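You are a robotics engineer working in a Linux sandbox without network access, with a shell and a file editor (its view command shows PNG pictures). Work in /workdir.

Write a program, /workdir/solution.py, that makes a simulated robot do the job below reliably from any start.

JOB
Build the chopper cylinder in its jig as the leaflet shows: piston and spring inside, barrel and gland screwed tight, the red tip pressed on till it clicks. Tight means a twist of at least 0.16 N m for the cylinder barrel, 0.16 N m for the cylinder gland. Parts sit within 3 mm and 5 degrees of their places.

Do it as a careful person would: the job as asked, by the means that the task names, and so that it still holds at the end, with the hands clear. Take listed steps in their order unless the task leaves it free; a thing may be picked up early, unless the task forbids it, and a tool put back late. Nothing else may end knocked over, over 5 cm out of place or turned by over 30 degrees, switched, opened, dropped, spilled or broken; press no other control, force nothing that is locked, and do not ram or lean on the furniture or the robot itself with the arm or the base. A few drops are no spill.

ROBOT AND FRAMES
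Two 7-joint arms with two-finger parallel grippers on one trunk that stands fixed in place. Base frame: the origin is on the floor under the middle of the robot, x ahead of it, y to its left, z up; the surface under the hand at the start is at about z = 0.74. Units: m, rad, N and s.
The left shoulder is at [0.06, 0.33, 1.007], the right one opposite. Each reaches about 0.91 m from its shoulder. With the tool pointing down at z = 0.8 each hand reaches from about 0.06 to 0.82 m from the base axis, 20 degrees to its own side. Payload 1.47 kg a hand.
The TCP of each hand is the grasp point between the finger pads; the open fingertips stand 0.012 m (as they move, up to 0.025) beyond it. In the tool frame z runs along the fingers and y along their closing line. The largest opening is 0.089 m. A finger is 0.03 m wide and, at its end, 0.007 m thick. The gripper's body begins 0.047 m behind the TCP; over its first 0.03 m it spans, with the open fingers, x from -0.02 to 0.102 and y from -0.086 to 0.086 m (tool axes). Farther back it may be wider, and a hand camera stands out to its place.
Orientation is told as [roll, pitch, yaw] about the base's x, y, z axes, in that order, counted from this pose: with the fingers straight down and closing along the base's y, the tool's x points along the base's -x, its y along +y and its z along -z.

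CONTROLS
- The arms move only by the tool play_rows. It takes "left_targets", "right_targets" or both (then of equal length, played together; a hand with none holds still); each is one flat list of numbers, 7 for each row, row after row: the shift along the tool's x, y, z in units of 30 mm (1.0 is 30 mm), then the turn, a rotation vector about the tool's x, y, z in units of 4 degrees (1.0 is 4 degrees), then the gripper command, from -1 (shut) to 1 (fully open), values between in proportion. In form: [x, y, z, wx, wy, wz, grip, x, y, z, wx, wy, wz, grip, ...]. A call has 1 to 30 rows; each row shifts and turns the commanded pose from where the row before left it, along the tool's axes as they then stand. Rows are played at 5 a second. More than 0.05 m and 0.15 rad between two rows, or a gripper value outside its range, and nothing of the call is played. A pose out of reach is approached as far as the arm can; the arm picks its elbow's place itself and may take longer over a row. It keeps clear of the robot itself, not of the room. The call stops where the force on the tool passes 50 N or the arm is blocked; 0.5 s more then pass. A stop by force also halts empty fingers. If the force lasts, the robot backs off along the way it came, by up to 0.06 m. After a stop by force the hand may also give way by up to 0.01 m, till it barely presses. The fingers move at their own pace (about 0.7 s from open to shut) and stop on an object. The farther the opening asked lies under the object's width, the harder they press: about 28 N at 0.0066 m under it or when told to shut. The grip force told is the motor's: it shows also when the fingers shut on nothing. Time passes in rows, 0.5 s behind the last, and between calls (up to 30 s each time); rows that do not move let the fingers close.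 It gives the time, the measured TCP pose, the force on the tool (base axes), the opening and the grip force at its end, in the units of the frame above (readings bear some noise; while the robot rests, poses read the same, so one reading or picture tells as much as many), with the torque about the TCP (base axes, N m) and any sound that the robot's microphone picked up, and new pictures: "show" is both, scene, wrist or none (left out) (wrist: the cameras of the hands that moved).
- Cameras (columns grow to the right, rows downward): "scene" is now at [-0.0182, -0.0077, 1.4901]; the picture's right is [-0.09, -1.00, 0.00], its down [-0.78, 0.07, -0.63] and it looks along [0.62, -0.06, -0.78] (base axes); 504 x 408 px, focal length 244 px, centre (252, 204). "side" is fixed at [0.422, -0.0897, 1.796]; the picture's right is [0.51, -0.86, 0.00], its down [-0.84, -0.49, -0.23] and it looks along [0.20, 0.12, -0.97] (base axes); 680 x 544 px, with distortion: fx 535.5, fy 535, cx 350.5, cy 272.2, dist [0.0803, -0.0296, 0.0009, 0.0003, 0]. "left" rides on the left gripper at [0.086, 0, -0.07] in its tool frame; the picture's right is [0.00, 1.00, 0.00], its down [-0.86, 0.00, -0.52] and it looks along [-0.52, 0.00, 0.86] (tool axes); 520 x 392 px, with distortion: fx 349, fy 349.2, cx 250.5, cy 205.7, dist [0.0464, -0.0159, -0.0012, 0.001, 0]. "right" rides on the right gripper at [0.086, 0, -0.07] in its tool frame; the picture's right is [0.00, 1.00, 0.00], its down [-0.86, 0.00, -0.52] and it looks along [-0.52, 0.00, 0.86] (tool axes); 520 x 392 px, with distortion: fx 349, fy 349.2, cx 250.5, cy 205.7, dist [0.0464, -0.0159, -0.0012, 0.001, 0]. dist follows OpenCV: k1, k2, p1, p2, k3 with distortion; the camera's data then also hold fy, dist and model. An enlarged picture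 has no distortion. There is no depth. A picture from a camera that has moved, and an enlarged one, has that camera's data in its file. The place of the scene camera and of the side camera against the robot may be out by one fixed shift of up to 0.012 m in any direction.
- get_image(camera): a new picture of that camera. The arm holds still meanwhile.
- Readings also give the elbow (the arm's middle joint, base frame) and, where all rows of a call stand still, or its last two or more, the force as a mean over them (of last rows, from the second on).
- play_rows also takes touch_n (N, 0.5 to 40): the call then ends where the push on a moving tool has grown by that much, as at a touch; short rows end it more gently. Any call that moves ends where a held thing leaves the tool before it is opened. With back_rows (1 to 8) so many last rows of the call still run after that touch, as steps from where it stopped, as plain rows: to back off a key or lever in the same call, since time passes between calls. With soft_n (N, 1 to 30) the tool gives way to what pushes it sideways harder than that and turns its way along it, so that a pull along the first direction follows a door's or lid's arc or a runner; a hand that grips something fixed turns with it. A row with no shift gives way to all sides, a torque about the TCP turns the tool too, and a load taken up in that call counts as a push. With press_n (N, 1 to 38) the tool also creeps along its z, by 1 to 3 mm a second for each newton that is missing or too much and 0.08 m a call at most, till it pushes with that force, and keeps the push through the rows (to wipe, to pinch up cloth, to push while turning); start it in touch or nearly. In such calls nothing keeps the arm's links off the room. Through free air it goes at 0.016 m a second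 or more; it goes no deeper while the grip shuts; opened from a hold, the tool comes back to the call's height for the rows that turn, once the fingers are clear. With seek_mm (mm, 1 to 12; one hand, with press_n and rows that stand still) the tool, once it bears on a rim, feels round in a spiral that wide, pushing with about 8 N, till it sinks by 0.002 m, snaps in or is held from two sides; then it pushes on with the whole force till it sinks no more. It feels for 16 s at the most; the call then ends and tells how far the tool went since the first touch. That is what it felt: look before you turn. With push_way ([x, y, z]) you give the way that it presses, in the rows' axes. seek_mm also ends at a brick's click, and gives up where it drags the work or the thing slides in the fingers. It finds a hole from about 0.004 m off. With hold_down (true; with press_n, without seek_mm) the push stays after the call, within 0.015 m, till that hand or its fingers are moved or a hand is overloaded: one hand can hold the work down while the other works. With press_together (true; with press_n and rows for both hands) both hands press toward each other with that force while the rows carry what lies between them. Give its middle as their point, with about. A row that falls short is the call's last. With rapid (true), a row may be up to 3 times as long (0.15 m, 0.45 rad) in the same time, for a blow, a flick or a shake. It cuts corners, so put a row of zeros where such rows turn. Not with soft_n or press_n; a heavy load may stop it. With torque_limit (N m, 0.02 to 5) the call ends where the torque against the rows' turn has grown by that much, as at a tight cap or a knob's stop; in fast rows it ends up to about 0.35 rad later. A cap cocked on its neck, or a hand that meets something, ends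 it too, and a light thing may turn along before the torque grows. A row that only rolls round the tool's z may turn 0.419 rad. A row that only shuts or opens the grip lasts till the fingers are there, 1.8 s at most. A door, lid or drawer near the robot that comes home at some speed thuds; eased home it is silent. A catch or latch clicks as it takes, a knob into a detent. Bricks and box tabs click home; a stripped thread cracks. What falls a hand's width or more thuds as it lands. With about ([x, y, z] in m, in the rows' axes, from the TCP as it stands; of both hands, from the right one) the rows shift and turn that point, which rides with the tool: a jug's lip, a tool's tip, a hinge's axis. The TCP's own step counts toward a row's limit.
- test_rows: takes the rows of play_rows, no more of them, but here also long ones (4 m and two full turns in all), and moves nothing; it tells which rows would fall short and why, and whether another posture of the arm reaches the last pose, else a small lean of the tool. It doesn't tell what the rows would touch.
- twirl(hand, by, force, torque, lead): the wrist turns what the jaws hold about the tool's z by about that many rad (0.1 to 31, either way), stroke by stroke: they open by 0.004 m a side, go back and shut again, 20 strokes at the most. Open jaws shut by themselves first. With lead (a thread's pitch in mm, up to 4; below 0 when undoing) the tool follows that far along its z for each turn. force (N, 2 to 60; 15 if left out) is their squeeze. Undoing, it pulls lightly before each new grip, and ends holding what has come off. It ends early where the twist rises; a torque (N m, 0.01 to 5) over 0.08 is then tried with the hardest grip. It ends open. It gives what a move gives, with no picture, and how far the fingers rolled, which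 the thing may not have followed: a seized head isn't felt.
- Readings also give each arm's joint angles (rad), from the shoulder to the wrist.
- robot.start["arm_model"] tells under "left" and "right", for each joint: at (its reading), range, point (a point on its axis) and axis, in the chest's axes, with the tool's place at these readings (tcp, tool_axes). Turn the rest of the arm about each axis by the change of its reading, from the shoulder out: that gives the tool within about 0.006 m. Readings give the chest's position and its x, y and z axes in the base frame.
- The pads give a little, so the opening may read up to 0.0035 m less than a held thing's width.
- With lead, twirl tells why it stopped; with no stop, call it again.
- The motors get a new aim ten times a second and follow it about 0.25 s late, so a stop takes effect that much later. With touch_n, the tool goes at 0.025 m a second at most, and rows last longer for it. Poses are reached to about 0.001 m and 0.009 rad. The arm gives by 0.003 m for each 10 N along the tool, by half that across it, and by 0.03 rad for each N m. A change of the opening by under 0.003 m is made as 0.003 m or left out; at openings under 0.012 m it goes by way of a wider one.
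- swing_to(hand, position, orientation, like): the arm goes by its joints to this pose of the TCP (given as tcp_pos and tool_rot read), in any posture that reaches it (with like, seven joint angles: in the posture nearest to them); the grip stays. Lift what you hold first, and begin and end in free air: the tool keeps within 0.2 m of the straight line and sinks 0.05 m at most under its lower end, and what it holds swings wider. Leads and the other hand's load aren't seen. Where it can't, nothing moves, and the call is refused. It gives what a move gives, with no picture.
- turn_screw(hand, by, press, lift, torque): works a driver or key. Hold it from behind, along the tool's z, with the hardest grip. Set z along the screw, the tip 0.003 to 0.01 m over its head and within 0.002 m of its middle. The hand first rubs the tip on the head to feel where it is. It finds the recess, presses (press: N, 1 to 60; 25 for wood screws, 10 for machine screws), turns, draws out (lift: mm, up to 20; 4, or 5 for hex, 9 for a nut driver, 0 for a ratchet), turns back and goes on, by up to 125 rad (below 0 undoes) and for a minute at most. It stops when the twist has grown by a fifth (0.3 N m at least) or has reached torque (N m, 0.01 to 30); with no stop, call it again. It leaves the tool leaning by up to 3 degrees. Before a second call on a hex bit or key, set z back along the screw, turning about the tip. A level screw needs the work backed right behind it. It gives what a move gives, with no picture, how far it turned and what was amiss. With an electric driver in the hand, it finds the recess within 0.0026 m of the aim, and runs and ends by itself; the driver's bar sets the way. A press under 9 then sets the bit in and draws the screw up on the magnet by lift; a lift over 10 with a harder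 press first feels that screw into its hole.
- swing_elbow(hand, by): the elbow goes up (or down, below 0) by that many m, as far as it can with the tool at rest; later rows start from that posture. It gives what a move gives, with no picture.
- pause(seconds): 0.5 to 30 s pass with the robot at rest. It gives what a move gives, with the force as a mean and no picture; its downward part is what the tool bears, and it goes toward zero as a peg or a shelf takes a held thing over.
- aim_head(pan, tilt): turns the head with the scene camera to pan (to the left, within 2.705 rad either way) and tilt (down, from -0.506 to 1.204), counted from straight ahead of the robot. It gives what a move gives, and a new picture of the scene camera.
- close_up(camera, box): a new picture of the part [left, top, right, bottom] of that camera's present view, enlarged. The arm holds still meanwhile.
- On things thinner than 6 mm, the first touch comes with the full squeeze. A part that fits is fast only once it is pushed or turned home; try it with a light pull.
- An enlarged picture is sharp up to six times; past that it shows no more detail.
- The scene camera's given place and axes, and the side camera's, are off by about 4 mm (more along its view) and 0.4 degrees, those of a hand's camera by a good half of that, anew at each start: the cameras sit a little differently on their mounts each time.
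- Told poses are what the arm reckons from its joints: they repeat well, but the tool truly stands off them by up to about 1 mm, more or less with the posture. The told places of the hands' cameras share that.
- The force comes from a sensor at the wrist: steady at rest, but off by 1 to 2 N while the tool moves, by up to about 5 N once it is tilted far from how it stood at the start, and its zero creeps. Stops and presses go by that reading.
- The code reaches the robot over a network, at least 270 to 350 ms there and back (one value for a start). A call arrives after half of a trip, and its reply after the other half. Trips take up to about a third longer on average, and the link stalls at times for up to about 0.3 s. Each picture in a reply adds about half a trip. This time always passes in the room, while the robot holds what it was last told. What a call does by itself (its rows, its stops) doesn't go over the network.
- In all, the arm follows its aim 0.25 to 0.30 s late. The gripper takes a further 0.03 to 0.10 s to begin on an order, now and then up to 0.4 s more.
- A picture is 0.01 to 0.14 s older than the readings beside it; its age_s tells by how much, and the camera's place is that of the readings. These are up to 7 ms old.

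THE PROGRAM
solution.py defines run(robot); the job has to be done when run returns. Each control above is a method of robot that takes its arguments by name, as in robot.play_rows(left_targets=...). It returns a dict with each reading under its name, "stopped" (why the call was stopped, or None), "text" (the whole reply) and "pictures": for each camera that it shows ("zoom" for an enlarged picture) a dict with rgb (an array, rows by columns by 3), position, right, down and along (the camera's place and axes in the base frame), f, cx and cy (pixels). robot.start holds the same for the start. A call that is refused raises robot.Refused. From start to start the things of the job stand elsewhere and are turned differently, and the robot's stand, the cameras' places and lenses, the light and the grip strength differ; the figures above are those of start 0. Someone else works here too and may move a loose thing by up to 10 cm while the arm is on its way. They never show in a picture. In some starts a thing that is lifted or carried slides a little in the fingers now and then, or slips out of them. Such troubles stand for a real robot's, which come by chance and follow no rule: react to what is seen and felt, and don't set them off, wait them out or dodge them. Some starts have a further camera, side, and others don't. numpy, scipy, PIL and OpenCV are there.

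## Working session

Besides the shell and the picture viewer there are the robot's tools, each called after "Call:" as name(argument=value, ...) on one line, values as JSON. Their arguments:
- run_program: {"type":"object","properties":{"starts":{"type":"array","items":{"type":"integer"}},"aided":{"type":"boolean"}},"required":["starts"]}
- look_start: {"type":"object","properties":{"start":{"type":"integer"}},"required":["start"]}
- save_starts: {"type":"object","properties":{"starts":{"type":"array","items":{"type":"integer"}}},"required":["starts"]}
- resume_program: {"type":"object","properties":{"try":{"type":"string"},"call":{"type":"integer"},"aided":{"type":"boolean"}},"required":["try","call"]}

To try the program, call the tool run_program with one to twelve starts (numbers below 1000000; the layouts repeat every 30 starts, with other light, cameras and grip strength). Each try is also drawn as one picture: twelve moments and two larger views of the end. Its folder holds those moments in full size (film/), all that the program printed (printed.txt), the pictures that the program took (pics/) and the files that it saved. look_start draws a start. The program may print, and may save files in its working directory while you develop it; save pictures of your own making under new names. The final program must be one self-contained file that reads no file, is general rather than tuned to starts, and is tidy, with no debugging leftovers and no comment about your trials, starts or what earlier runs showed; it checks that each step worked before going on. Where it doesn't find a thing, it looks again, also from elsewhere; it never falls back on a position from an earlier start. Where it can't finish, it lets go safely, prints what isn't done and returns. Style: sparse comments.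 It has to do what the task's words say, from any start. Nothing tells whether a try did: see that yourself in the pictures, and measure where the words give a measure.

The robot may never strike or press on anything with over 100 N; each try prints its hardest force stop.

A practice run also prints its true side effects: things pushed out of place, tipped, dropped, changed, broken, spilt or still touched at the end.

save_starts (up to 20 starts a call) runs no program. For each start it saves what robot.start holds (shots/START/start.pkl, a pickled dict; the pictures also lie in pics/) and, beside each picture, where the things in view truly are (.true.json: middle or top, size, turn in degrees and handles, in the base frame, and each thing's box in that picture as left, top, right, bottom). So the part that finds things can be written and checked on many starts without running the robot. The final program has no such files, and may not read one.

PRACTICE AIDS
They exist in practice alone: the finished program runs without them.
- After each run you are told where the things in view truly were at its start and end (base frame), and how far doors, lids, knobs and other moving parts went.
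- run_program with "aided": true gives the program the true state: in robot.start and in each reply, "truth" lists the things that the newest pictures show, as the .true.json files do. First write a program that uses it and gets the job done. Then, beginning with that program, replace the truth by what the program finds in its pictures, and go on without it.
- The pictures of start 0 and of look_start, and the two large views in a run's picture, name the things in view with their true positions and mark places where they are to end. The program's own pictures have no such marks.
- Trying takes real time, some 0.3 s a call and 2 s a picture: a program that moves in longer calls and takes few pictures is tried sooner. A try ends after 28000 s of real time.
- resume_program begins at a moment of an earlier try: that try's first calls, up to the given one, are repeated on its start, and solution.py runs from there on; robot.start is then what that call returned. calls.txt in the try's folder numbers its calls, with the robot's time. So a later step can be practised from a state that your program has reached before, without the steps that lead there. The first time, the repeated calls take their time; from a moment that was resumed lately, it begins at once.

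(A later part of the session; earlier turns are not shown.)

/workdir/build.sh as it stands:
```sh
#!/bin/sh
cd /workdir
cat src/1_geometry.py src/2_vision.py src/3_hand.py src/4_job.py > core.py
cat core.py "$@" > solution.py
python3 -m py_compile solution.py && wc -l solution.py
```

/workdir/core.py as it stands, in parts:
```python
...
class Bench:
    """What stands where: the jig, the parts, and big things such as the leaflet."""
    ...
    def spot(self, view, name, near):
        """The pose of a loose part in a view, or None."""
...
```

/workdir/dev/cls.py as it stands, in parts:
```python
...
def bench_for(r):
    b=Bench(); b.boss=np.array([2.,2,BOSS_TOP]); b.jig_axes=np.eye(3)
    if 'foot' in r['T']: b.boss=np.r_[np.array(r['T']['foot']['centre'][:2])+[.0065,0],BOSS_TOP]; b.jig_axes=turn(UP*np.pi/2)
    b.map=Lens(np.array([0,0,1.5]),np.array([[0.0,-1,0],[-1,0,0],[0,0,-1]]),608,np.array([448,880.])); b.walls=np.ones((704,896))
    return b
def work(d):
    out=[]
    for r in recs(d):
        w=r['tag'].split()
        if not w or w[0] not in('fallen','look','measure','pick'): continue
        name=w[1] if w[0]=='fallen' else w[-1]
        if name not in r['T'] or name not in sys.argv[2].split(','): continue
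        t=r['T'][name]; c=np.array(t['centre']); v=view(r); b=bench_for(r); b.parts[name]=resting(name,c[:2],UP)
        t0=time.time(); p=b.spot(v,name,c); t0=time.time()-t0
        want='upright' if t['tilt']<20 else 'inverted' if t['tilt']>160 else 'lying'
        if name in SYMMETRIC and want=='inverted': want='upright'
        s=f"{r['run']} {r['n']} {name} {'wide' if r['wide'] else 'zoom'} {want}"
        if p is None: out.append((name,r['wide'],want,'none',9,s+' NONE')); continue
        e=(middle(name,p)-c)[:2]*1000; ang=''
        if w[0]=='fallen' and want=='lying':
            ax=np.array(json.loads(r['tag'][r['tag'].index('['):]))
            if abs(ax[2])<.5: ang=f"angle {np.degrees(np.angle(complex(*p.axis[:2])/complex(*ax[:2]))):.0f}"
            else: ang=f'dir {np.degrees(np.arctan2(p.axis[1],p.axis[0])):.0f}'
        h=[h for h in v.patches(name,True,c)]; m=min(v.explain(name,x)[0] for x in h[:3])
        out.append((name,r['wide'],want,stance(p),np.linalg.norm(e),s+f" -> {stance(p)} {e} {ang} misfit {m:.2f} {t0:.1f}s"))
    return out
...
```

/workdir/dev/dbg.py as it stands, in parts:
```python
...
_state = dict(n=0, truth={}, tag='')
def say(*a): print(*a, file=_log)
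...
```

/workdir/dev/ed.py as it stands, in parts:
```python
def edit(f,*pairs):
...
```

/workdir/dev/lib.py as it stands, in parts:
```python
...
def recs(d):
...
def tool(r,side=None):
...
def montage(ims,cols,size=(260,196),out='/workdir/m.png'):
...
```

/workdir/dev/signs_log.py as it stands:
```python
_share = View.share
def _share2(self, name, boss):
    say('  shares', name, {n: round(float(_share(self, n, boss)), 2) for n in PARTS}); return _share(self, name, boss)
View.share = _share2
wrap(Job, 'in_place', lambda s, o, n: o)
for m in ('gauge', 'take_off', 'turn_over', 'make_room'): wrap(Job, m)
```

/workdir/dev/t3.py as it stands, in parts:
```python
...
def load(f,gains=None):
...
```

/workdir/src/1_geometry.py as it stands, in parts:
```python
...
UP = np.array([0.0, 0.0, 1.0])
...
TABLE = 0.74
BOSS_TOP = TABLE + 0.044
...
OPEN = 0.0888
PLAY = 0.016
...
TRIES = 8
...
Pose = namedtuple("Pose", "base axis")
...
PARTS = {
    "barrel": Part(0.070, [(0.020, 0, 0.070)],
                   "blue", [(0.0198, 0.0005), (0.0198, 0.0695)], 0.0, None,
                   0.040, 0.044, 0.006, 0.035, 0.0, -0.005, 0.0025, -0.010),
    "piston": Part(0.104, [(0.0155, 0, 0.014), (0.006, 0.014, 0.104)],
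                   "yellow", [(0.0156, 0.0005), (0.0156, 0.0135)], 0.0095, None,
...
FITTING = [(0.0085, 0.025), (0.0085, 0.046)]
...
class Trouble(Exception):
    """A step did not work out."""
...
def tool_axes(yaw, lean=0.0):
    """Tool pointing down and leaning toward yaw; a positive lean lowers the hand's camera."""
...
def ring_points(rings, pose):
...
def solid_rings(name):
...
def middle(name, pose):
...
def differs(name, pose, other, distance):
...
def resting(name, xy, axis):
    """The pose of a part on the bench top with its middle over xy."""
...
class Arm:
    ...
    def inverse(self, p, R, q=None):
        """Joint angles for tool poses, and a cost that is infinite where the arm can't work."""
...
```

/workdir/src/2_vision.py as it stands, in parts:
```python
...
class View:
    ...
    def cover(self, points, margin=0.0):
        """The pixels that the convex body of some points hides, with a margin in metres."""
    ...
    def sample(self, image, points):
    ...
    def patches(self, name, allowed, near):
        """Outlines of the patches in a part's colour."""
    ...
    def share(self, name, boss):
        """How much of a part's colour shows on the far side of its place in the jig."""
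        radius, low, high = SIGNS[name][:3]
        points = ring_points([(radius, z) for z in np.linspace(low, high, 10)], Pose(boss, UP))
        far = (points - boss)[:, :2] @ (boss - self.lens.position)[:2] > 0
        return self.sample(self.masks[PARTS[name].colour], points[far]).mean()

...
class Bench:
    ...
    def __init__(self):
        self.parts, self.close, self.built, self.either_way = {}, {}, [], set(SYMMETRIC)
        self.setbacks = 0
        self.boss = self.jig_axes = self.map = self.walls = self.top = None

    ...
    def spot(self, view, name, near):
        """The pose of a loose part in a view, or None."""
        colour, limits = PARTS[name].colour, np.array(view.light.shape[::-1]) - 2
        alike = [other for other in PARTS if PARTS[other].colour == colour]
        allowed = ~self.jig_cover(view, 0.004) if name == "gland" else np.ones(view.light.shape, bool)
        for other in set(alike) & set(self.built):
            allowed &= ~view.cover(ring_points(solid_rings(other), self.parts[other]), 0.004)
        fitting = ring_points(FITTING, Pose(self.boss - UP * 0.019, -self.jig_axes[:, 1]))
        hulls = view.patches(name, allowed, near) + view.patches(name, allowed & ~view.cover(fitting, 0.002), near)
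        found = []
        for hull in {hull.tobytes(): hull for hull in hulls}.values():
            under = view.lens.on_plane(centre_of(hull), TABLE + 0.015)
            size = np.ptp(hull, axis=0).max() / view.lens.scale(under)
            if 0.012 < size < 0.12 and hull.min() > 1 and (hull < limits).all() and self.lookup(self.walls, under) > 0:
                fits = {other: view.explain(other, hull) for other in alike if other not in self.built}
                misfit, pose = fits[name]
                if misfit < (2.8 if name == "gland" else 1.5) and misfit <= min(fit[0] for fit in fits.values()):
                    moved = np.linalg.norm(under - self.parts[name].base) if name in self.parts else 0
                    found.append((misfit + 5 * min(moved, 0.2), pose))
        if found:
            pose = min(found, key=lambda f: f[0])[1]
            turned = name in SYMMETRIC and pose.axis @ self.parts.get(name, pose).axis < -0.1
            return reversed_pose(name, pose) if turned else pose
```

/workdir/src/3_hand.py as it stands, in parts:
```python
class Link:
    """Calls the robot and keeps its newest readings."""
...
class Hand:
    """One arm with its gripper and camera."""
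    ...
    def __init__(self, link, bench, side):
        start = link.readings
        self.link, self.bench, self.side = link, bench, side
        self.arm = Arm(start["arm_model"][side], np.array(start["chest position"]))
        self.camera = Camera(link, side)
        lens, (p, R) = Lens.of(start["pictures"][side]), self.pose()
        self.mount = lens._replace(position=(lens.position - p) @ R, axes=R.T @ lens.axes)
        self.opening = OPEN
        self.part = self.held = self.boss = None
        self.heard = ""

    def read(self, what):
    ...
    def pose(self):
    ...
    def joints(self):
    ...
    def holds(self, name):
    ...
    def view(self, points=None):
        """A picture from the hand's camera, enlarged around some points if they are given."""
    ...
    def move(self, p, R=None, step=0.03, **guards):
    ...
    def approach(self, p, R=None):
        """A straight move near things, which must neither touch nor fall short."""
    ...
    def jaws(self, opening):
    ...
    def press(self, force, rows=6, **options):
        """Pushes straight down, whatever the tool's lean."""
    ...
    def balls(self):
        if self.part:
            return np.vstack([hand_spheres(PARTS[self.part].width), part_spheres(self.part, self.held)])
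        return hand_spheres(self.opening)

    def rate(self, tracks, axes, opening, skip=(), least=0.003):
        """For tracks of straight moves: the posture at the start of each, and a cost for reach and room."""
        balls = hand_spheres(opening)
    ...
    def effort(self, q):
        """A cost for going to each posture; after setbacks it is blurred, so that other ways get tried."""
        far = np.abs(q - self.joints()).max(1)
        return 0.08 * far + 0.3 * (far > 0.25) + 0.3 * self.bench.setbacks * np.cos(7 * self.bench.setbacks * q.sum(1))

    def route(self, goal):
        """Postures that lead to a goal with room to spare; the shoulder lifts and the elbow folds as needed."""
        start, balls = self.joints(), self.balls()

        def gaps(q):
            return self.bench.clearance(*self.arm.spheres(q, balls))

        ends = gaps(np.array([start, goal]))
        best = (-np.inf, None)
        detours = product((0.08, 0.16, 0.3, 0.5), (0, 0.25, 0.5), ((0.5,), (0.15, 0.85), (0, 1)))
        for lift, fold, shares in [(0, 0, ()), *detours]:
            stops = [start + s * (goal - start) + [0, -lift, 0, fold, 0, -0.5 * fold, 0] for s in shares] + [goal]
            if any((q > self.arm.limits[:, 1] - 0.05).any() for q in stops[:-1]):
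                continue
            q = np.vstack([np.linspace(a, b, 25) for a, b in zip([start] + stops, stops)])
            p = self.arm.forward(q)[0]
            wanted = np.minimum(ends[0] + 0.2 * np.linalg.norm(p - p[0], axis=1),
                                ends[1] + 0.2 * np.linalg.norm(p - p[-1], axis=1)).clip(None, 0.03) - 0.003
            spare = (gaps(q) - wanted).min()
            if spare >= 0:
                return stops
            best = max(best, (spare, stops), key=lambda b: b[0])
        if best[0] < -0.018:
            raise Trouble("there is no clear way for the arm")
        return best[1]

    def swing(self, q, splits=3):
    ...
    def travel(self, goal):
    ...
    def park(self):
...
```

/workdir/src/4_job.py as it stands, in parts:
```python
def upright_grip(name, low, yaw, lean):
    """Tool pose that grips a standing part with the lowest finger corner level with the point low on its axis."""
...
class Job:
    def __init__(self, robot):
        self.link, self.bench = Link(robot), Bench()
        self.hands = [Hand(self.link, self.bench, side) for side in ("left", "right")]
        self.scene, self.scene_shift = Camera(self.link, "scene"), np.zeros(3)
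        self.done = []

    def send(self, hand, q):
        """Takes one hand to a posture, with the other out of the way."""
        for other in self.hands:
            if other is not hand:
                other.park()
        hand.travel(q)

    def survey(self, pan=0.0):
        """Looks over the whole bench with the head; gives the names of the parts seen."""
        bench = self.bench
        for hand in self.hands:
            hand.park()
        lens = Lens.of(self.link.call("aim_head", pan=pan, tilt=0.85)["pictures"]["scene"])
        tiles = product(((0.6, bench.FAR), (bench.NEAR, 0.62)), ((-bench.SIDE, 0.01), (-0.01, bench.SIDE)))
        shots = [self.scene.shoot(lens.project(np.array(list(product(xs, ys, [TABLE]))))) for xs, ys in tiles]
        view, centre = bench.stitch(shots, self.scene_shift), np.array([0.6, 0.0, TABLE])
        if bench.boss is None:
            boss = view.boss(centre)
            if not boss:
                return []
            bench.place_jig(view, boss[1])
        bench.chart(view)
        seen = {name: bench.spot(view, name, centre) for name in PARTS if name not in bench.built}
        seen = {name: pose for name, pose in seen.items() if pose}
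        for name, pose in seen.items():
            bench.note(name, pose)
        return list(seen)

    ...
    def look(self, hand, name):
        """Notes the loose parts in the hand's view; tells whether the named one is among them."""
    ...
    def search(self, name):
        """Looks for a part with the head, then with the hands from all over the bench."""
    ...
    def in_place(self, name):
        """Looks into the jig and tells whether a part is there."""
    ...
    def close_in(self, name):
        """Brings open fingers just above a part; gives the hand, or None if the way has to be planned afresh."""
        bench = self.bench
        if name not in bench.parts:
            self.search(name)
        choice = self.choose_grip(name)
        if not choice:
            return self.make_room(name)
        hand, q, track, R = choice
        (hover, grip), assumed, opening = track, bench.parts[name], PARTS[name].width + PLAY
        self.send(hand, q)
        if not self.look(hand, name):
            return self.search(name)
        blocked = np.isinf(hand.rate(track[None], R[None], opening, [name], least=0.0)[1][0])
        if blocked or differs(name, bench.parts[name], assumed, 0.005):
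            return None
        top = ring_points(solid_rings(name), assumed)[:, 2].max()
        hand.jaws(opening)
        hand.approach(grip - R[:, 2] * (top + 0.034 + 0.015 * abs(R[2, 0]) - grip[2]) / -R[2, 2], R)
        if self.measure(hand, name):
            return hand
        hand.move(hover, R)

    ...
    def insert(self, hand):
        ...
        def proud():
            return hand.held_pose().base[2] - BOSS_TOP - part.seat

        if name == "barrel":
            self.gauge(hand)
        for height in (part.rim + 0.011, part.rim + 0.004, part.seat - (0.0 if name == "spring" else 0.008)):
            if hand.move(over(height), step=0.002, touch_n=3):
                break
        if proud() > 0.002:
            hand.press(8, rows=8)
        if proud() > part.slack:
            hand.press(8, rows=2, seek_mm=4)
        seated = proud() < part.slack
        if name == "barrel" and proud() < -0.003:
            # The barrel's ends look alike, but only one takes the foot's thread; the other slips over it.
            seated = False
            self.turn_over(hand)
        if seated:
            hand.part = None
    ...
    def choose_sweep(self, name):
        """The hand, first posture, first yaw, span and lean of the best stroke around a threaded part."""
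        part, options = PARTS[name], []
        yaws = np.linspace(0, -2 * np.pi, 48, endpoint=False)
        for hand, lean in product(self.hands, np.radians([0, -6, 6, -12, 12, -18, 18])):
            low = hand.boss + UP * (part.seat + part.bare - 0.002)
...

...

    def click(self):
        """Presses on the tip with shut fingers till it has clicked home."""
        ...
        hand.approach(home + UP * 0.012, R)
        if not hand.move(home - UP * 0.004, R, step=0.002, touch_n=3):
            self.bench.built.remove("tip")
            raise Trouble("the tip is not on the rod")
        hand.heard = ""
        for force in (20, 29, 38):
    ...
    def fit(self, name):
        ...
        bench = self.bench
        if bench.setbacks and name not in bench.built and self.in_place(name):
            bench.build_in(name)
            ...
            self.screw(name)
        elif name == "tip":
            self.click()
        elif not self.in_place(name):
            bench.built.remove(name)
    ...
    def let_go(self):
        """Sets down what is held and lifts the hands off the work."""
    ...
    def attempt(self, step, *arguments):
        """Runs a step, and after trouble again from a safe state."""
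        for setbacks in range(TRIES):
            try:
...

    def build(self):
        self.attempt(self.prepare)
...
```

View /workdir/m.png

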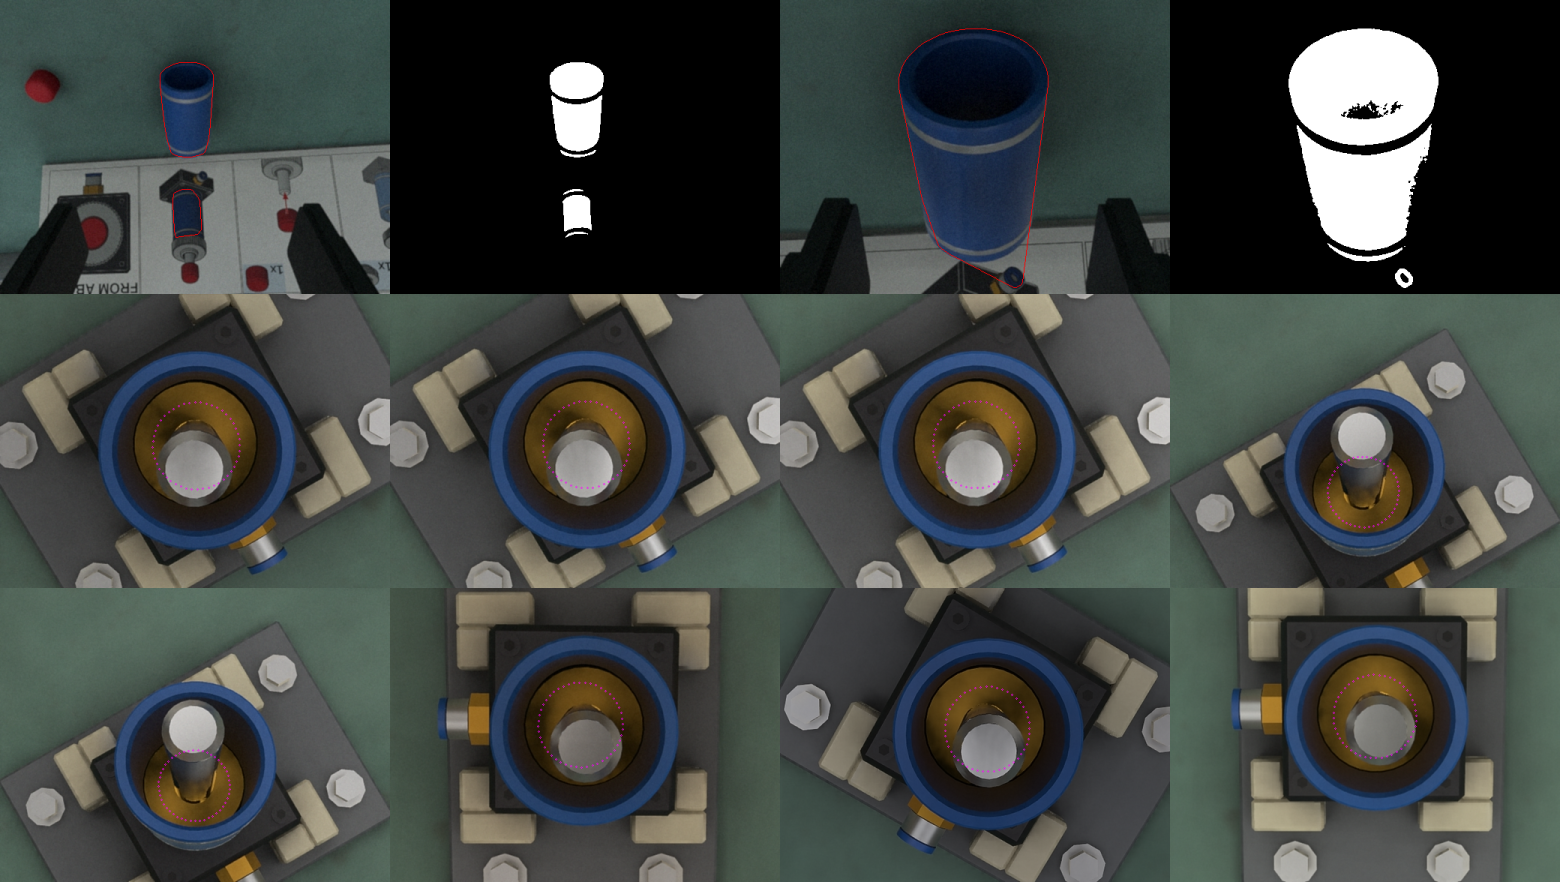

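```bash
cd /workdir/dev && cat > q6.py <<'E'
exec(open('cls.py').read().split('def work')[0])
for r in [r for r in recs('/workdir/runs/018_start6') if r['tag'].startswith('look')][:5]:
    v=view(r); b=bench_for(r); p,R=tool(r); near=p + R[:, 2] * (p[2] - TABLE) / -R[2, 2]
    for n in PARTS:
        if n not in r['T']: continue
        c=np.array(r['T'][n]['centre']); b.parts[n]=resting(n,c[:2],UP); o=b.spot(v,n,near)
        print(r['n'],n,o and ((middle(n,o)-c)*1000,o.axis))
E
python3 q6.py; cd ..; awk '/^> pick tip/{f=1} f' runs/018_start17/log.txt | cut -c1-220 | head -50; grep -n "" runs/018_start17/calls.txt | sed -n 225,240p | cut -c1-150
```

```text
36 barrel (array([-0.13,  1.57,  0.  ]), array([-0.99, -0.14,  0.  ]))
36 piston (array([2.46, 0.17, 0.  ]), array([0., 0., 1.]))
36 spring None
36 gland None
36 tip None
39 barrel (array([ 434.84, -126.18,    0.  ]), array([-1. ,  0.1,  0. ]))
39 piston (array([-7.23, -3.36,  0.  ]), array([0., 0., 1.]))
39 spring (array([-1.51, -0.55,  0.  ]), array([0., 0., 1.]))
39 gland (array([ 5.38,  4.51, -0.25]), array([-0., -0., -1.]))
39 tip (array([-0.64,  0.05,  0.  ]), array([0., 0., 1.]))
41 barrel (array([0.93, 0.86, 0.  ]), array([0.99, 0.14, 0.  ]))
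41 piston (array([4.11, 0.09, 0.  ]), array([0., 0., 1.]))
41 spring None
41 gland None
41 tip None
43 barrel (array([-0.87,  0.65,  0.  ]), array([0.99, 0.16, 0.  ]))
43 piston (array([-6.55, -3.32,  0.  ]), array([0., 0., 1.]))
43 spring (array([-1.06, -0.41,  0.  ]), array([0., 0., 1.]))
43 gland (array([ 5.61,  4.65, -0.25]), array([-0., -0., -1.]))
43 tip (array([-0.33, -0.24,  0.  ]), array([0., 0., 1.]))
45 barrel (array([0.74, 0.89, 0.  ]), array([-0.99, -0.14,  0.  ]))
45 piston (array([3.82, 0.03, 0.  ]), array([0., 0., 1.]))
45 spring None
45 gland None
45 tip None
> pick tip
> choose_grip tip
< choose_grip tip (1.0s) right yaw 345.0 lean -0.0 q [ 0.61  0.52  0.    1.56  0.    1.06 -2.27]
      [208] 472.9 swing r n=0  p=[0.595, -0.0116, 0.9622] F=[-0.5, -0.5, 0.1] Tz=0.02 w=0.058 
      [209] 474.8 swing r n=0  p=[0.5568, 0.0154, 0.8892] F=[-0.3, -0.1, -0.3] Tz=0.01 w=0.058 
> look right tip
      [210] picture right look right tip
< look right tip (0.1s) True true [0.558, 0.015, 0.749] tilt 0 yaw -120.0 err_mm [-1.5 -0.   0. ] axis [0. 0. 1.]
      [211] 477.5 play_ r n=1  p=[0.5568, 0.0152, 0.888] F=[-0.3, 0.1, -0.1] Tz=0.01 w=0.038 
      [212] 482.4 play_ r n=4 {'touch_n': 5} p=[0.5571, 0.0151, 0.7917] F=[-0.2, 0.0, 0.0] Tz=0.01 w=0.038 
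> measure right tip
      [213] picture right measure right tip
< measure right tip (0.1s) True true [0.558, 0.015, 0.749] tilt 0 yaw -120.0 err_mm [-2.  -0.1  0. ] axis [0. 0. 1.]
      [214] 484.7 play_ r n=1 {'touch_n': 5} p=[0.5558, 0.0149, 0.7682] F=[-0.6, 0.3, -0.1] Tz=0.0 w=0.038 
      [215] 486.1 play_ r n=1  p=[0.5558, 0.0149, 0.7682] F=[-0.6, 0.1, -0.1] Tz=0.0 w=0.0192 
      [216] picture right inhand right tip gripped
  inhand gripped tip true [0.558, 0.014, 0.749] tilt 0 yaw -120.0 err_mm [-2.   0.9  0. ] axis [-0. -0.  1.]
      [217] 488.3 play_ r n=4  p=[0.5553, 0.0144, 0.8876] F=[0.0, 0.3, -0.7] Tz=0.01 w=0.0192 
      [218] picture right inhand right tip lifted
  inhand lifted tip true [0.558, 0.014, 0.869] tilt 1 yaw -120.0 err_mm [-2.4  0.3 -0.6] axis [-0.  0.  1.]
> insert right
      [219] 490.2 swing r n=0  p=[0.6, -0.0129, 0.9674] F=[-0.3, 0.1, -0.3] Tz=0.01 w=0.0192 
      [220] 491.4 swing r n=0  p=[0.6277, -0.0496, 0.9464] F=[-0.5, -0.1, -0.4] Tz=0.0 w=0.0192 
      [221] picture right inhand right tip carried
  inhand carried tip true [0.631, -0.051, 0.927] tilt 1 yaw -135.0 err_mm [-3.2  1.4  0.2] axis [ 0. -0.  1.]
      [222] 493.2 play_ r n=1 {'touch_n': 5} p=[0.6288, -0.0497, 0.9356] F=[-0.4, 0.3, -0.1] Tz=0.01 w=0.0192 
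      [223] 495.0 play_ r n=5 {'touch_n': 3} p=[0.6282, -0.0497, 0.9273] F=[-0.4, 0.5, 0.0] Tz=0.0 w=0.0208 
      [224] 496.7 play_ r n=4 {'touch_n': 3} p=[0.6292, -0.05, 0.9205] F=[-0.5, 0.0, -0.2] Tz=0.0 w=0.0213 
      [225] 498.8 play_ r n=9 {'touch_n': 3} p=[0.6281, -0.0491, 0.9143] F=[-1.0, 0.4, -0.4] Tz=0.01 w=0.0213 stopped in row 6 (right hand): the force on the tool changed by as much as was asked; the commanded pose now l
      [226] 501.3 play_ r n=8 {'press_n': 8} p=[0.629, -0.0488, 0.9131] F=[-3.4, -0.4, 7.8] Tz=0.0 w=0.0213 
      [227] 503.0 play_ r n=1  p=[0.6295, -0.0489, 0.913] F=[-0.6, 0.0, -0.1] Tz=0.0 w=0.0375 
      [228] 504.9 play_ r n=5  p=[0.6274, -0.0501, 0.9397] F=[-0.3, 0.1, -0.3] Tz=0.0 w=0.0375 
< insert right (0.1s) True
> click 
      [229] 506.2 swing r n=0  p=[0.629, -0.05, 0.95] F=[-0.5, 0.3, -0.2] Tz=0.0 w=0.0375 
      [230] 507.7 play_ r n=1  p=[0.6289, -0.05, 0.95] F=[-0.5, 0.3, -0.1] Tz=0.0 w=0.0 
      [231] 509.3 play_ r n=1 {'touch_n': 5} p=[0.6274, -0.0498, 0.9329] F=[-0.9, 0.1, -0.1] Tz=0.0 w=0.0 
      [232] 511.1 play_ r n=9 {'touch_n': 3} p=[0.6295, -0.0495, 0.9293] F=[-0.3, -0.2, 0.0] Tz=0.01 w=0.0 stopped in row 5 (right hand): the force on the tool changed by as much as was asked; the commanded pose now lies
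      [233] 513.6 play_ r n=8 {'press_n': 20} p=[0.6308, -0.0487, 0.9268] F=[-3.9, -2.3, 20.4] Tz=0.0 w=0.0 
      [234] 516.0 play_ r n=8 {'press_n': 29} p=[0.6315, -0.0484, 0.9265] F=[-6.1, -3.6, 29.1] Tz=0.01 w=0.0 
      [235] 518.5 play_ r n=8 {'press_n': 38} p=[0.6334, -0.0482, 0.9269] F=[-7.3, -5.2, 38.1] Tz=0.02 w=0.0 
      [236] 520.7 play_ r n=7  p=[0.6341, -0.048, 0.9268] F=[-9.0, -5.4, 45.5] Tz=0.02 w=0.0 
      [237] 522.8 play_ r n=6  p=[0.6249, -0.0505, 0.9417] F=[-0.6, 0.3, -0.5] Tz=0.0 w=0.0 
! click: the tip has not clicked home
> let_go 
> click 
      [238] 524.2 swing r n=0  p=[0.629, -0.05, 0.9505] F=[-0.3, 0.2, -0.2] Tz=0.0 w=0.0 
      [239] 525.2 play_ r n=1  p=[0.6281, -0.0499, 0.9506] F=[-0.5, 0.2, -0.3] Tz=0.0 w=0.0 
      [240] 526.8 play_ r n=1 {'touch_n': 5} p=[0.6281, -0.0495, 0.9322] F=[-0.6, 0.0, 0.0] Tz=0.0 w=0.0 
      [241] 528.7 play_ r n=8 {'touch_n': 3} p=[0.6291, -0.0495, 0.9276] F=[-0.5, 0.1, 0.2] Tz=0.0 w=0.0 stopped in row 5 (right hand): the force on the tool changed by as much as was asked; the commanded pose now lies o
225:225 498.8 s play_rows
226:226 501.3 s play_rows
227:227 503.0 s play_rows
228:228 504.9 s play_rows
229:229 506.2 s swing_to
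230:230 507.7 s play_rows
231:231 509.3 s play_rows
232:232 511.1 s play_rows
233:233 513.6 s play_rows
234:234 516.0 s play_rows
235:235 518.5 s play_rows
236:236 520.7 s play_rows
237:237 522.8 s play_rows
238:238 524.2 s swing_to
239:239 525.2 s play_rows
240:240 526.8 s play_rows
```

```bash
cd /workdir && cat > dev/r1.py <<'E'
def run(robot):
    st = pickle.load(open('/workdir/runs/018_start17/start.pkl', 'rb'))
    robot.start = {**st, **robot.start, 'pictures': st['pictures']}
    link = Link(robot); now = dict(link.readings); link.readings = dict(st)
    job = Job.__new__(Job); job.link, job.bench = link, Bench(); job.hands = [Hand(link, job.bench, s) for s in ('left', 'right')]
    link.readings = now; _state['job'] = job
    hand = job.hands[1]; hand.opening = 0.0
    boss = np.array([0.63, -0.05, BOSS_TOP])
    hand.move(hand.pose()[0] + UP * 0.04); hand.jaws(OPEN)
    for yaw in (0, np.pi / 2):
        R = tool_axes(yaw, 0.45)
        q, c = hand.arm.inverse((boss + UP * 0.105 - 0.08 * R[:, 2])[None], R[None])
        hand.swing(q[0]); _state['tag'] = 'side'
        hand.view(ring_points([(0.025, 0.08), (0.025, 0.125)], Pose(boss, UP)))
        say(_state['truth']['rod tip'], _state['truth']['piston with rod'])
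E
./build.sh dev/dbg.py dev/r1.py
```

```text
1349 solution.py
```

Call:
resume_program(try="018_start17", call=237, aided=true)

```text
start 17: the program ran to its end; ended at 534 s after 6 calls; force stops 0; side effects: none; picture: runs/019_start17/film.png
truly, at the start (base frame, m): piston with rod middle [0.58, 0.124, 0.792], turned -125.0 degrees; return spring middle [0.733, -0.147, 0.758], turned -179.0 degrees; cylinder barrel middle [0.409, -0.141, 0.76], turned 103.0 degrees; cylinder gland middle [0.713, 0.023, 0.753], turned -54.0 degrees; rod tip middle [0.558, 0.015, 0.749], turned -120.0 degrees; cylinder foot middle [0.623, -0.05, 0.768], turned -90.0 degrees
truly, at the end (base frame, m): piston with rod middle [0.63, -0.05, 0.836], turned -125.0 degrees; return spring middle [0.631, -0.05, 0.816], turned -154.0 degrees; cylinder barrel middle [0.63, -0.05, 0.809], turned -141.0 degrees; cylinder gland middle [0.63, -0.05, 0.849], turned -59.0 degrees; rod tip middle [0.632, -0.051, 0.893], turned -135.0 degrees; cylinder foot middle [0.623, -0.05, 0.768], turned -91.0 degrees; leaflet middle [0.905, -0.147, 0.873], turned -87.0 degrees
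```

```bash
cd /workdir/dev && cut -c1-400 ../runs/019_start17/log.txt; python3 - <<'E'
exec(open('lib.py').read())
montage([r['rgb'] for r in recs('/workdir/runs/019_start17')],2,(640,482))
E
```

```text
      [1] 524.1 play_ r n=2  p=[0.6245, -0.0503, 0.981] F=[-0.2, 0.1, -0.6] Tz=0.0 w=0.0 
      [2] 525.8 play_ r n=1  p=[0.6244, -0.0502, 0.9812] F=[-0.5, 0.2, -0.3] Tz=0.0 w=0.0887 
      [3] 527.7 swing r n=0  p=[0.5952, -0.0501, 0.9612] F=[-1.1, 0.0, 0.0] Tz=0.0 w=0.0887 
      [4] picture right side
{'name': 'rod tip', 'centre': [0.632, -0.051, 0.893], 'size': [0.022, 0.022, 0.018], 'yaw': -135.0, 'tilt': 17, 'foot_top_z': [0.88, 0.906], 'n': 4} {'name': 'piston with rod', 'centre': [0.63, -0.05, 0.836], 'size': [0.031, 0.031, 0.104], 'yaw': -125.0, 'tilt': 0, 'foot_top_z': [0.784, 0.888], 'n': 4}
      [5] 533.7 swing r n=0  p=[0.6301, -0.0848, 0.9613] F=[-0.5, 0.1, -0.3] Tz=-0.01 w=0.0887 
      [6] picture right side
{'name': 'rod tip', 'centre': [0.632, -0.051, 0.893], 'size': [0.022, 0.022, 0.018], 'yaw': -135.0, 'tilt': 17, 'foot_top_z': [0.88, 0.906], 'n': 6} {'name': 'piston with rod', 'centre': [0.63, -0.05, 0.836], 'size': [0.031, 0.031, 0.104], 'yaw': -125.0, 'tilt': 0, 'foot_top_z': [0.784, 0.888], 'n': 6}
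```

View /workdir/m.png

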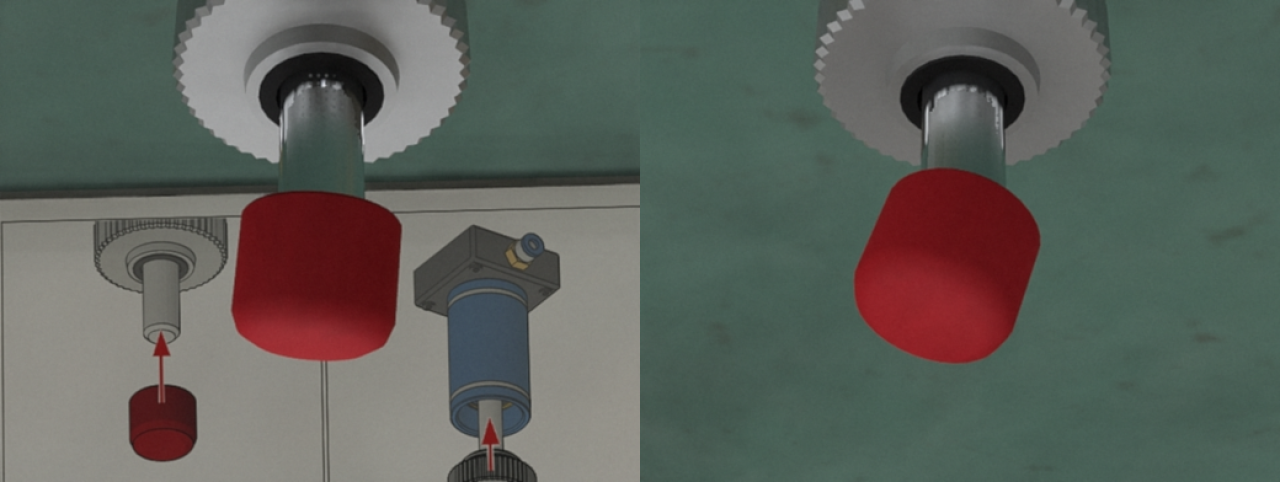

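```bash
cd /workdir && for s in 16 18; do grep -B8 -A8 "seek_mm" runs/018_start$s/log.txt | cut -c1-330; echo; done;  grep -B12 -A3 "^! pick: the .* slipped" runs/018_start22/log.txt | cut -c1-260; grep -A14 "^! pick: the .* slipped" runs/018_start22/log.txt | grep -v "\[[0-9]*\]" | cut -c1-200
```

```text
      [156] 332.8 swing l n=0  p=[0.6301, 0.1503, 0.9764] F=[-0.1, 0.0, -1.7] Tz=0.01 w=0.012 
      [157] picture left inhand left piston carried
  inhand carried piston true [0.63, 0.149, 0.926] tilt 0 yaw 149.0 err_mm [ 0.   1.1 -0.3] axis [0. 0. 1.]
      [158] 335.2 play_ l n=1 {'touch_n': 5} p=[0.6308, 0.1518, 0.9664] F=[-0.3, -0.1, -2.0] Tz=0.01 w=0.012 
      [159] 337.1 play_ l n=5 {'touch_n': 3} p=[0.63, 0.1506, 0.9589] F=[-0.4, -0.1, -1.7] Tz=0.01 w=0.012 
      [160] 338.9 play_ l n=5 {'touch_n': 3} p=[0.6307, 0.1504, 0.9505] F=[-0.1, 0.0, -1.8] Tz=0.0 w=0.012 
      [161] 340.8 play_ l n=30 {'touch_n': 3} p=[0.6306, 0.1509, 0.9436] F=[-0.4, 0.2, -1.5] Tz=0.01 w=0.012 stopped in row 5 (left hand): the force on the tool changed by as much as was asked; the commanded pose now lies on the row's line, as far along as th
      [162] 343.2 play_ l n=8 {'press_n': 8} p=[0.6308, 0.1505, 0.9201] F=[-0.3, -0.1, -1.6] Tz=0.0 w=0.012 
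      [163] 362.6 play_ l n=2 {'press_n': 8, 'seek_mm': 4} p=[0.6313, 0.1506, 0.8856] F=[-2.5, 0.6, 5.9] Tz=0.0 w=0.0116 the left tool went since the first touch: [-0.0002, -0.0002, -0.0011]
      [164] 364.9 play_ l n=1  p=[0.6314, 0.1506, 0.8856] F=[-0.5, -0.4, -0.4] Tz=0.01 w=0.028 
      [165] 368.0 play_ l n=11  p=[0.6294, 0.1497, 0.9719] F=[-0.6, -0.2, -0.4] Tz=0.0 w=0.028 
< insert left (0.1s) True
> in_place piston
      [166] 369.4 swing l n=0  p=[0.6306, 0.1083, 0.9454] F=[-0.8, -0.1, -0.5] Tz=-0.05 w=0.028 
      [167] picture left in_place piston
  shares piston {'barrel': 0.3, 'piston': 0.33, 'spring': 0.45, 'gland': 0.0, 'tip': 0.0}
< in_place piston (0.1s) True

      [336] 649.2 swing r n=0  p=[0.6301, -0.0479, 0.9774] F=[-0.3, 0.1, -2.0] Tz=-0.03 w=0.0119 
      [337] picture right inhand right piston carried
  inhand carried piston true [0.63, -0.05, 0.927] tilt 0 yaw 17.0 err_mm [-0.1  1.3 -0.5] axis [0. 0. 1.]
      [338] 651.8 play_ r n=1 {'touch_n': 5} p=[0.6315, -0.0485, 0.9664] F=[-0.2, 0.1, -1.9] Tz=-0.02 w=0.0119 
      [339] 653.7 play_ r n=5 {'touch_n': 3} p=[0.6306, -0.0497, 0.9577] F=[0.0, 0.3, -1.9] Tz=-0.02 w=0.0119 
      [340] 655.4 play_ r n=4 {'touch_n': 3} p=[0.6311, -0.0486, 0.9512] F=[-0.3, 0.0, -1.7] Tz=-0.01 w=0.0119 
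      [341] 657.4 play_ r n=30 {'touch_n': 3} p=[0.6312, -0.0485, 0.9448] F=[-0.6, -0.2, -2.3] Tz=-0.01 w=0.0119 stopped in row 6 (right hand): the force on the tool changed by as much as was asked; the commanded pose now lies on the row's line, as far along as t
      [342] 659.9 play_ r n=8 {'press_n': 8} p=[0.6312, -0.0484, 0.9204] F=[-0.1, 0.0, -1.9] Tz=-0.02 w=0.0119 
      [343] 679.3 play_ r n=2 {'press_n': 8, 'seek_mm': 4} p=[0.6311, -0.0484, 0.8857] F=[-2.1, 1.4, 5.4] Tz=-0.01 w=0.0119 the right tool went since the first touch: [-0.0002, 0.0, -0.0009]
      [344] 681.4 play_ r n=1  p=[0.631, -0.0484, 0.8857] F=[-0.2, 0.0, -0.2] Tz=-0.03 w=0.0279 
      [345] 684.5 play_ r n=11  p=[0.6311, -0.0501, 0.9712] F=[-0.3, 0.1, -0.4] Tz=-0.02 w=0.0286 
< insert right (0.1s) True
> in_place piston
      [346] 686.8 swing r n=0  p=[0.5933, -0.0708, 0.9453] F=[-0.1, 0.2, -0.2] Tz=-0.05 w=0.0279 
      [347] picture right in_place piston
  shares piston {'barrel': 0.24, 'piston': 0.33, 'spring': 0.38, 'gland': 0.0, 'tip': 0.0}
< in_place piston (0.1s) True

< look left barrel (0.2s) True true [0.566, 0.239, 0.76] tilt 90 yaw -128.0 err_mm [-1.1 -0.5  0. ] axis [-0.63 -0.78  0.  ]
      [43] 75.3 play_ l n=1  p=[0.539, 0.2017, 0.8893] F=[0.2, 0.1, 0.0] Tz=0.01 w=0.0561 
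      [44] 79.2 play_ l n=3 {'touch_n': 5} p=[0.5529, 0.2204, 0.8189] F=[0.1, 0.0, 0.1] Tz=0.01 w=0.0561 
> measure left barrel
      [45] picture left measure left barrel
< measure left barrel (0.1s) True true [0.566, 0.239, 0.76] tilt 90 yaw -128.0 err_mm [-1.2 -0.8  0. ] axis [-0.63 -0.78 -0.  ]
      [46] 82.8 play_ l n=2 {'touch_n': 5} p=[0.5631, 0.2352, 0.7694] F=[0.3, 0.1, -0.1] Tz=0.01 w=0.0561 
      [47] 84.7 play_ l n=1  p=[0.5628, 0.2354, 0.7693] F=[0.4, 0.2, -0.1] Tz=0.0 w=0.0396 
      [48] picture left inhand left barrel gripped
  inhand gripped barrel true [0.566, 0.239, 0.76] tilt 90 yaw -171.0 err_mm [-1.  -0.9  0. ] axis [-0.63 -0.78 -0.  ]
      [49] 87.2 play_ l n=5  p=[0.541, 0.2081, 0.8776] F=[0.2, 0.1, -0.3] Tz=0.0 w=0.0288 stopped in row 5 (left hand): the held thing left the tool; the commanded pose is now the measured one
      [50] 88.8 play_ l n=1  p=[0.5412, 0.208, 0.8776] F=[0.3, 0.1, 0.0] Tz=0.01 w=0.0561 
! pick: the barrel slipped out of the fingers
> let_go 
      [51] 90.1 play_ l n=1  p=[0.5411, 0.208, 0.8775] F=[0.3, 0.1, -0.1] Tz=0.01 w=0.064 
      [52] 93.5 play_ l n=3 {'touch_n': 8} p=[0.529, 0.193, 0.9369] F=[0.3, 0.0, -0.2] Tz=0.01 w=0.064 
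--
< look left spring (0.1s) True true [0.504, -0.091, 0.758] tilt 0 yaw -168.0 err_mm [0.7 0.5 0. ] axis [0. 0. 1.]
      [149] 331.1 play_ l n=1  p=[0.4805, -0.0656, 0.9057] F=[0.2, -0.2, -0.1] Tz=0.0 w=0.0444 
      [150] 335.8 play_ l n=4 {'touch_n': 5} p=[0.4975, -0.0819, 0.8135] F=[0.0, 0.0, 0.1] Tz=0.0 w=0.044 
> measure left spring
      [151] picture left measure left spring
< measure left spring (0.1s) True true [0.504, -0.091, 0.758] tilt 0 yaw -168.0 err_mm [-0.1  0.4  0. ] axis [0. 0. 1.]
      [152] 338.5 play_ l n=1 {'touch_n': 5} p=[0.5013, -0.0873, 0.7854] F=[0.2, 0.1, 0.1] Tz=-0.01 w=0.044 
      [153] 339.8 play_ l n=1  p=[0.5005, -0.0874, 0.7856] F=[0.3, -0.1, -0.1] Tz=0.0 w=0.0279 
      [154] picture left inhand left spring gripped
  inhand gripped spring true [0.503, -0.091, 0.758] tilt 1 yaw -168.0 err_mm [ 0.8  0.4 -0. ] axis [-0. -0.  1.]
      [155] 342.4 play_ l n=5  p=[0.4806, -0.067, 0.9053] F=[0.5, 0.2, -0.2] Tz=-0.02 w=0.0 stopped in row 5 (left hand): the held thing left the tool; the commanded pose is now the measured one
      [156] 343.9 play_ l n=1  p=[0.481, -0.0672, 0.9055] F=[0.5, 0.2, -0.2] Tz=-0.02 w=0.0436 
! pick: the spring slipped out of the fingers
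> let_go 
      [157] 345.2 play_ l n=1  p=[0.481, -0.0672, 0.9055] F=[0.4, 0.3, -0.1] Tz=-0.02 w=0.0517 
      [158] 347.5 play_ l n=2 {'touch_n': 8} p=[0.4745, -0.0613, 0.9385] F=[0.2, 0.4, -0.5] Tz=-0.02 w=0.0517 
! pick: the barrel slipped out of the fingers
> let_go 
> in_place barrel
  shares barrel {'barrel': 0.0, 'piston': 0.0, 'spring': 0.0, 'gland': 0.0, 'tip': 0.0}
< in_place barrel (0.1s) False
> pick barrel
> choose_grip barrel
< choose_grip barrel (0.9s) left yaw 150.0 lean -0.0 q [ 0.25  0.13  0.    2.    0.    1.01 -0.28]
> look left barrel
--
! pick: the spring slipped out of the fingers
> let_go 
> in_place spring
  shares spring {'barrel': 0.64, 'piston': 0.1, 'spring': 0.0, 'gland': 0.26, 'tip': 0.0}
< in_place spring (0.1s) False
> pick spring
> choose_grip spring
< choose_grip spring (1.1s) left yaw 90.0 lean -0.0 q [ 0.76  0.42  0.    1.68  0.    1.05 -0.81]
> look left spring
```

```bash
cd /workdir && python3 - <<'E'
exec(open('dev/ed.py').read())
edit('2_vision.py',
('''"""How much of a part's colour shows on the far side of its place in the jig."""''','''"""How much of a part's colour shows at its place in the jig, on the side that lies open to view."""'''),
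('''        return self.sample(self.masks[PARTS[name].colour], points[far]).mean()''',
'''        return self.sample(self.masks[PARTS[name].colour], points if name == "piston" else points[far]).mean()'''),
('''        self.setbacks = 0
''',''),
(('''        fitting = ring_points(FITTING''','''            under = view.lens'''),
'''        # Things of the same colour may touch the part in the picture, so it is also tried with those cut away.
        regions = [allowed, ~view.cover(ring_points(FITTING, Pose(self.boss - UP * 0.019, -self.jig_axes[:, 1])), 0.002)]
        if name in self.parts:
            regions.append(view.cover(ring_points(solid_rings(name), self.parts[name]), 0.003))
        hulls = {hull.tobytes(): hull for region in regions for hull in view.patches(name, allowed & region, near)}
        found = []
        for hull in hulls.values():
'''))
edit('3_hand.py',
('''        self.part = self.held = self.boss = None
''','''        self.part = self.held = self.boss = None
        self.goal, self.shunned = None, []
'''),
(('''        """A cost for going to each posture; after''','    def route'),
'''        """A cost for going to each posture; those that have not worked out are dearer, so that others get tried."""
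        far = np.abs(q - self.joints()).max(1)
        return 0.08 * far + 0.3 * (far > 0.25) + sum(np.abs(q - bad).max(1) < 0.35 for bad in self.shunned)

    def shun(self):
        if self.goal is not None:
            self.shunned.append(self.goal)

'''))
edit('4_job.py',
('''        for other in self.hands:
            if other is not hand:
                other.park()
        hand.travel(q)
''','''        for other in self.hands:
            other.goal = q if other is hand else None
            if other is not hand:
                other.park()
        hand.travel(q)
'''),
(('''        if not self.look(hand, name):
            return self.search(name)
        blocked''','''        top = ring_points'''),
'''        if not self.look(hand, name):
            hand.shun()
            return self.search(name)
        if differs(name, bench.parts[name], assumed, 0.005):
            return None
        if np.isinf(hand.rate(track[None], R[None], opening, [name], least=0.0)[1][0]):
            return hand.shun()
'''),
('''            return hand
        hand.move(hover, R)
''','''            return hand
        hand.shun()
        hand.move(hover, R)
'''),
('''            hand.press(8, rows=8)
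        if proud() > part.slack''','''            hand.press(8, rows=min(30, 8 + int(proud() / 0.003)))
        if proud() > part.slack'''),
('''of the best stroke around a threaded part."""''','''of the best stroke around a part in the jig."""'''),
('''    def click(self):''','''    def square(self, name):
        """Pinches a part from two sides, so that it stands straight."""
        part = PARTS[name]
        hand, q, yaw, span, lean = self.choose_sweep(name)
        self.send(hand, q)
        hand.jaws(part.width + PLAY)
        for angle in (0, min(span, np.pi / 2)):
            hand.approach(*upright_grip(name, hand.boss + UP * (part.seat + part.bare), yaw - angle, lean))
            hand.jaws(0)
            there = hand.holds(name)
            hand.jaws(part.width + PLAY)
            if not there:
                self.bench.built.remove(name)
                raise Trouble(f"the {name} has come off")
        hand.move(hand.pose()[0] + UP * 0.035)

    def click(self):'''),
('''        if not hand.move(home - UP * 0.004, R, step=0.002, touch_n=3):
            self.bench.built.remove("tip")
            raise Trouble("the tip is not on the rod")
''','''        if not hand.move(home - UP * 0.004, R, step=0.002, touch_n=3):
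            raise Trouble("the tip is not under the fingers")
'''),
('''        if bench.setbacks and name not in bench.built and self.in_place(name):''','''        if self.setbacks and name not in bench.built and self.in_place(name):'''),
('''        elif name == "tip":
''','''        elif name == "tip":
            self.square(name)
'''),
('''        self.done = []
''','''        self.done, self.setbacks = [], 0
'''),
(('''        for setbacks in range(TRIES):''','    def build(self)'),
'''        for hand in self.hands:
            hand.shunned = []
        for self.setbacks in range(TRIES):
            try:
                if self.setbacks:
                    self.let_go()
                return step(*arguments)
            except Trouble as trouble:
                if self.setbacks == TRIES - 1:
                    raise
                print(f"Trying again: {trouble}.")
                for hand in self.hands:
                    hand.shun()

'''))
E
sed -i 's/for m in (.gauge., /for m in ("square", "gauge", /' dev/signs_log.py
./build.sh dev/dbg.py dev/inhand_log.py dev/signs_log.py && cd dev && sed -i "s/b.jig_axes=turn(UP\*np.pi\/2)/b.jig_axes=turn(-UP*np.pi\/2)/; s/b.parts\[name\]=resting(name,c\[:2\],UP)/b.parts[name]=resting(name,c[:2]+0.001,UP)/" cls.py && OMP_NUM_THREADS=1 timeout 550 python3 cls.py 016,018 gland,tip,piston,barrel,spring | grep -v "018_start18 .* barrel zoom"
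```

```text
1383 solution.py
016_start0 59 piston zoom lying -> lying [2.69 2.54] angle 0 misfit 1.18 0.4s
016_start0 105 tip zoom inverted NONE
016_start4 37 piston wide upright -> upright [ 0.31 -3.35]  misfit 0.67 0.1s
016_start4 53 piston zoom lying NONE
016_start4 55 piston zoom lying NONE
016_start4 78 gland zoom lying NONE
016_start4 80 gland zoom lying -> lying [-2.3  -0.98] angle -5 misfit 1.88 0.2s
016_start4 85 gland zoom lying -> lying [-2.52 -0.95] angle -4 misfit 0.96 0.2s
016_start4 140 gland zoom upright NONE
016_start4 206 piston wide upright -> upright [-2.24 -2.17]  misfit 0.99 0.0s
016_start11 37 piston wide upright -> upright [-1.9   1.78]  misfit 0.67 0.2s
016_start11 81 gland zoom lying -> lying [ -0.29 -12.1 ] angle 51 misfit 1.90 0.5s
016_start11 84 gland zoom lying NONE
016_start11 87 gland zoom lying -> inverted [-0.87 22.65] angle 0 misfit 1.41 1.4s
016_start11 93 tip wide upright -> upright [-0.25 -2.88]  misfit 0.14 0.1s
016_start11 96 tip zoom upright -> upright [-0.9  -3.59]  misfit 0.10 0.2s
016_start11 146 gland zoom inverted -> inverted [-2.16 -2.98]  misfit 0.51 0.4s
016_start11 200 piston zoom upright -> upright [-1.28 -2.71]  misfit 0.25 0.2s
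018_start6 179 piston wide upright -> upright [-0.68  2.45]  misfit 0.35 0.1s
018_start10 136 piston wide upright NONE
018_start10 138 piston wide upright NONE
018_start10 140 piston wide upright NONE
018_start10 142 piston wide upright NONE
018_start10 144 piston wide upright NONE
018_start10 146 piston wide upright NONE
018_start10 148 piston wide upright NONE
018_start10 150 piston wide upright NONE
018_start10 152 piston wide upright NONE
018_start10 154 piston wide upright NONE
018_start11 39 barrel zoom lying -> lying [ 0.76 -2.57]  misfit 0.38 0.1s
018_start12 36 barrel wide lying -> lying [ 0.4  -2.97]  misfit 0.39 0.1s
018_start12 39 barrel zoom lying -> lying [-0.1  -3.83]  misfit 0.36 0.2s
018_start13 133 piston wide upright -> upright [2.08 2.4 ]  misfit 0.52 0.1s
018_start13 135 piston wide upright -> upright [1.67 2.4 ]  misfit 0.45 0.1s
018_start13 157 spring wide upright NONE
018_start14 101 piston wide upright -> upright [-2.78  0.9 ]  misfit 0.51 0.0s
018_start16 40 barrel zoom lying NONE
018_start16 43 barrel wide lying NONE
018_start17 148 gland wide upright -> upright [-2.69 -0.48]  misfit 0.83 0.2s
('barrel', False, 'lying') 52 of 53 rms 9.28
('barrel', False, 'upright') 1 of 1 rms 1.12
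('barrel', True, 'lying') 67 of 68 rms 1.04
('barrel', True, 'upright') 2 of 2 rms 0.74
('gland', False, 'inverted') 5 of 5 rms 2.25
('gland', False, 'lying') 12 of 15 rms 3.8
('gland', False, 'upright') 19 of 20 rms 1.45
('gland', True, 'inverted') 2 of 2 rms 1.83
('gland', True, 'lying') 6 of 6 rms 1.21
('gland', True, 'upright') 20 of 20 rms 1.6
('piston', False, 'lying') 13 of 15 rms 1.6
('piston', False, 'upright') 25 of 25 rms 1.32
('piston', True, 'lying') 6 of 6 rms 1.64
('piston', True, 'upright') 27 of 37 rms 2.1
('spring', False, 'lying') 1 of 1 rms 1.23
('spring', False, 'upright') 12 of 12 rms 1.24
('spring', True, 'lying') 2 of 2 rms 1.25
('spring', True, 'upright') 12 of 13 rms 1.39
('tip', False, 'inverted') 14 of 15 rms 0.81
('tip', False, 'lying') 10 of 10 rms 1.48
('tip', False, 'upright') 15 of 15 rms 1.88
('tip', True, 'inverted') 6 of 6 rms 0.86
('tip', True, 'lying') 4 of 4 rms 1.49
('tip', True, 'upright') 15 of 15 rms 1.59
```

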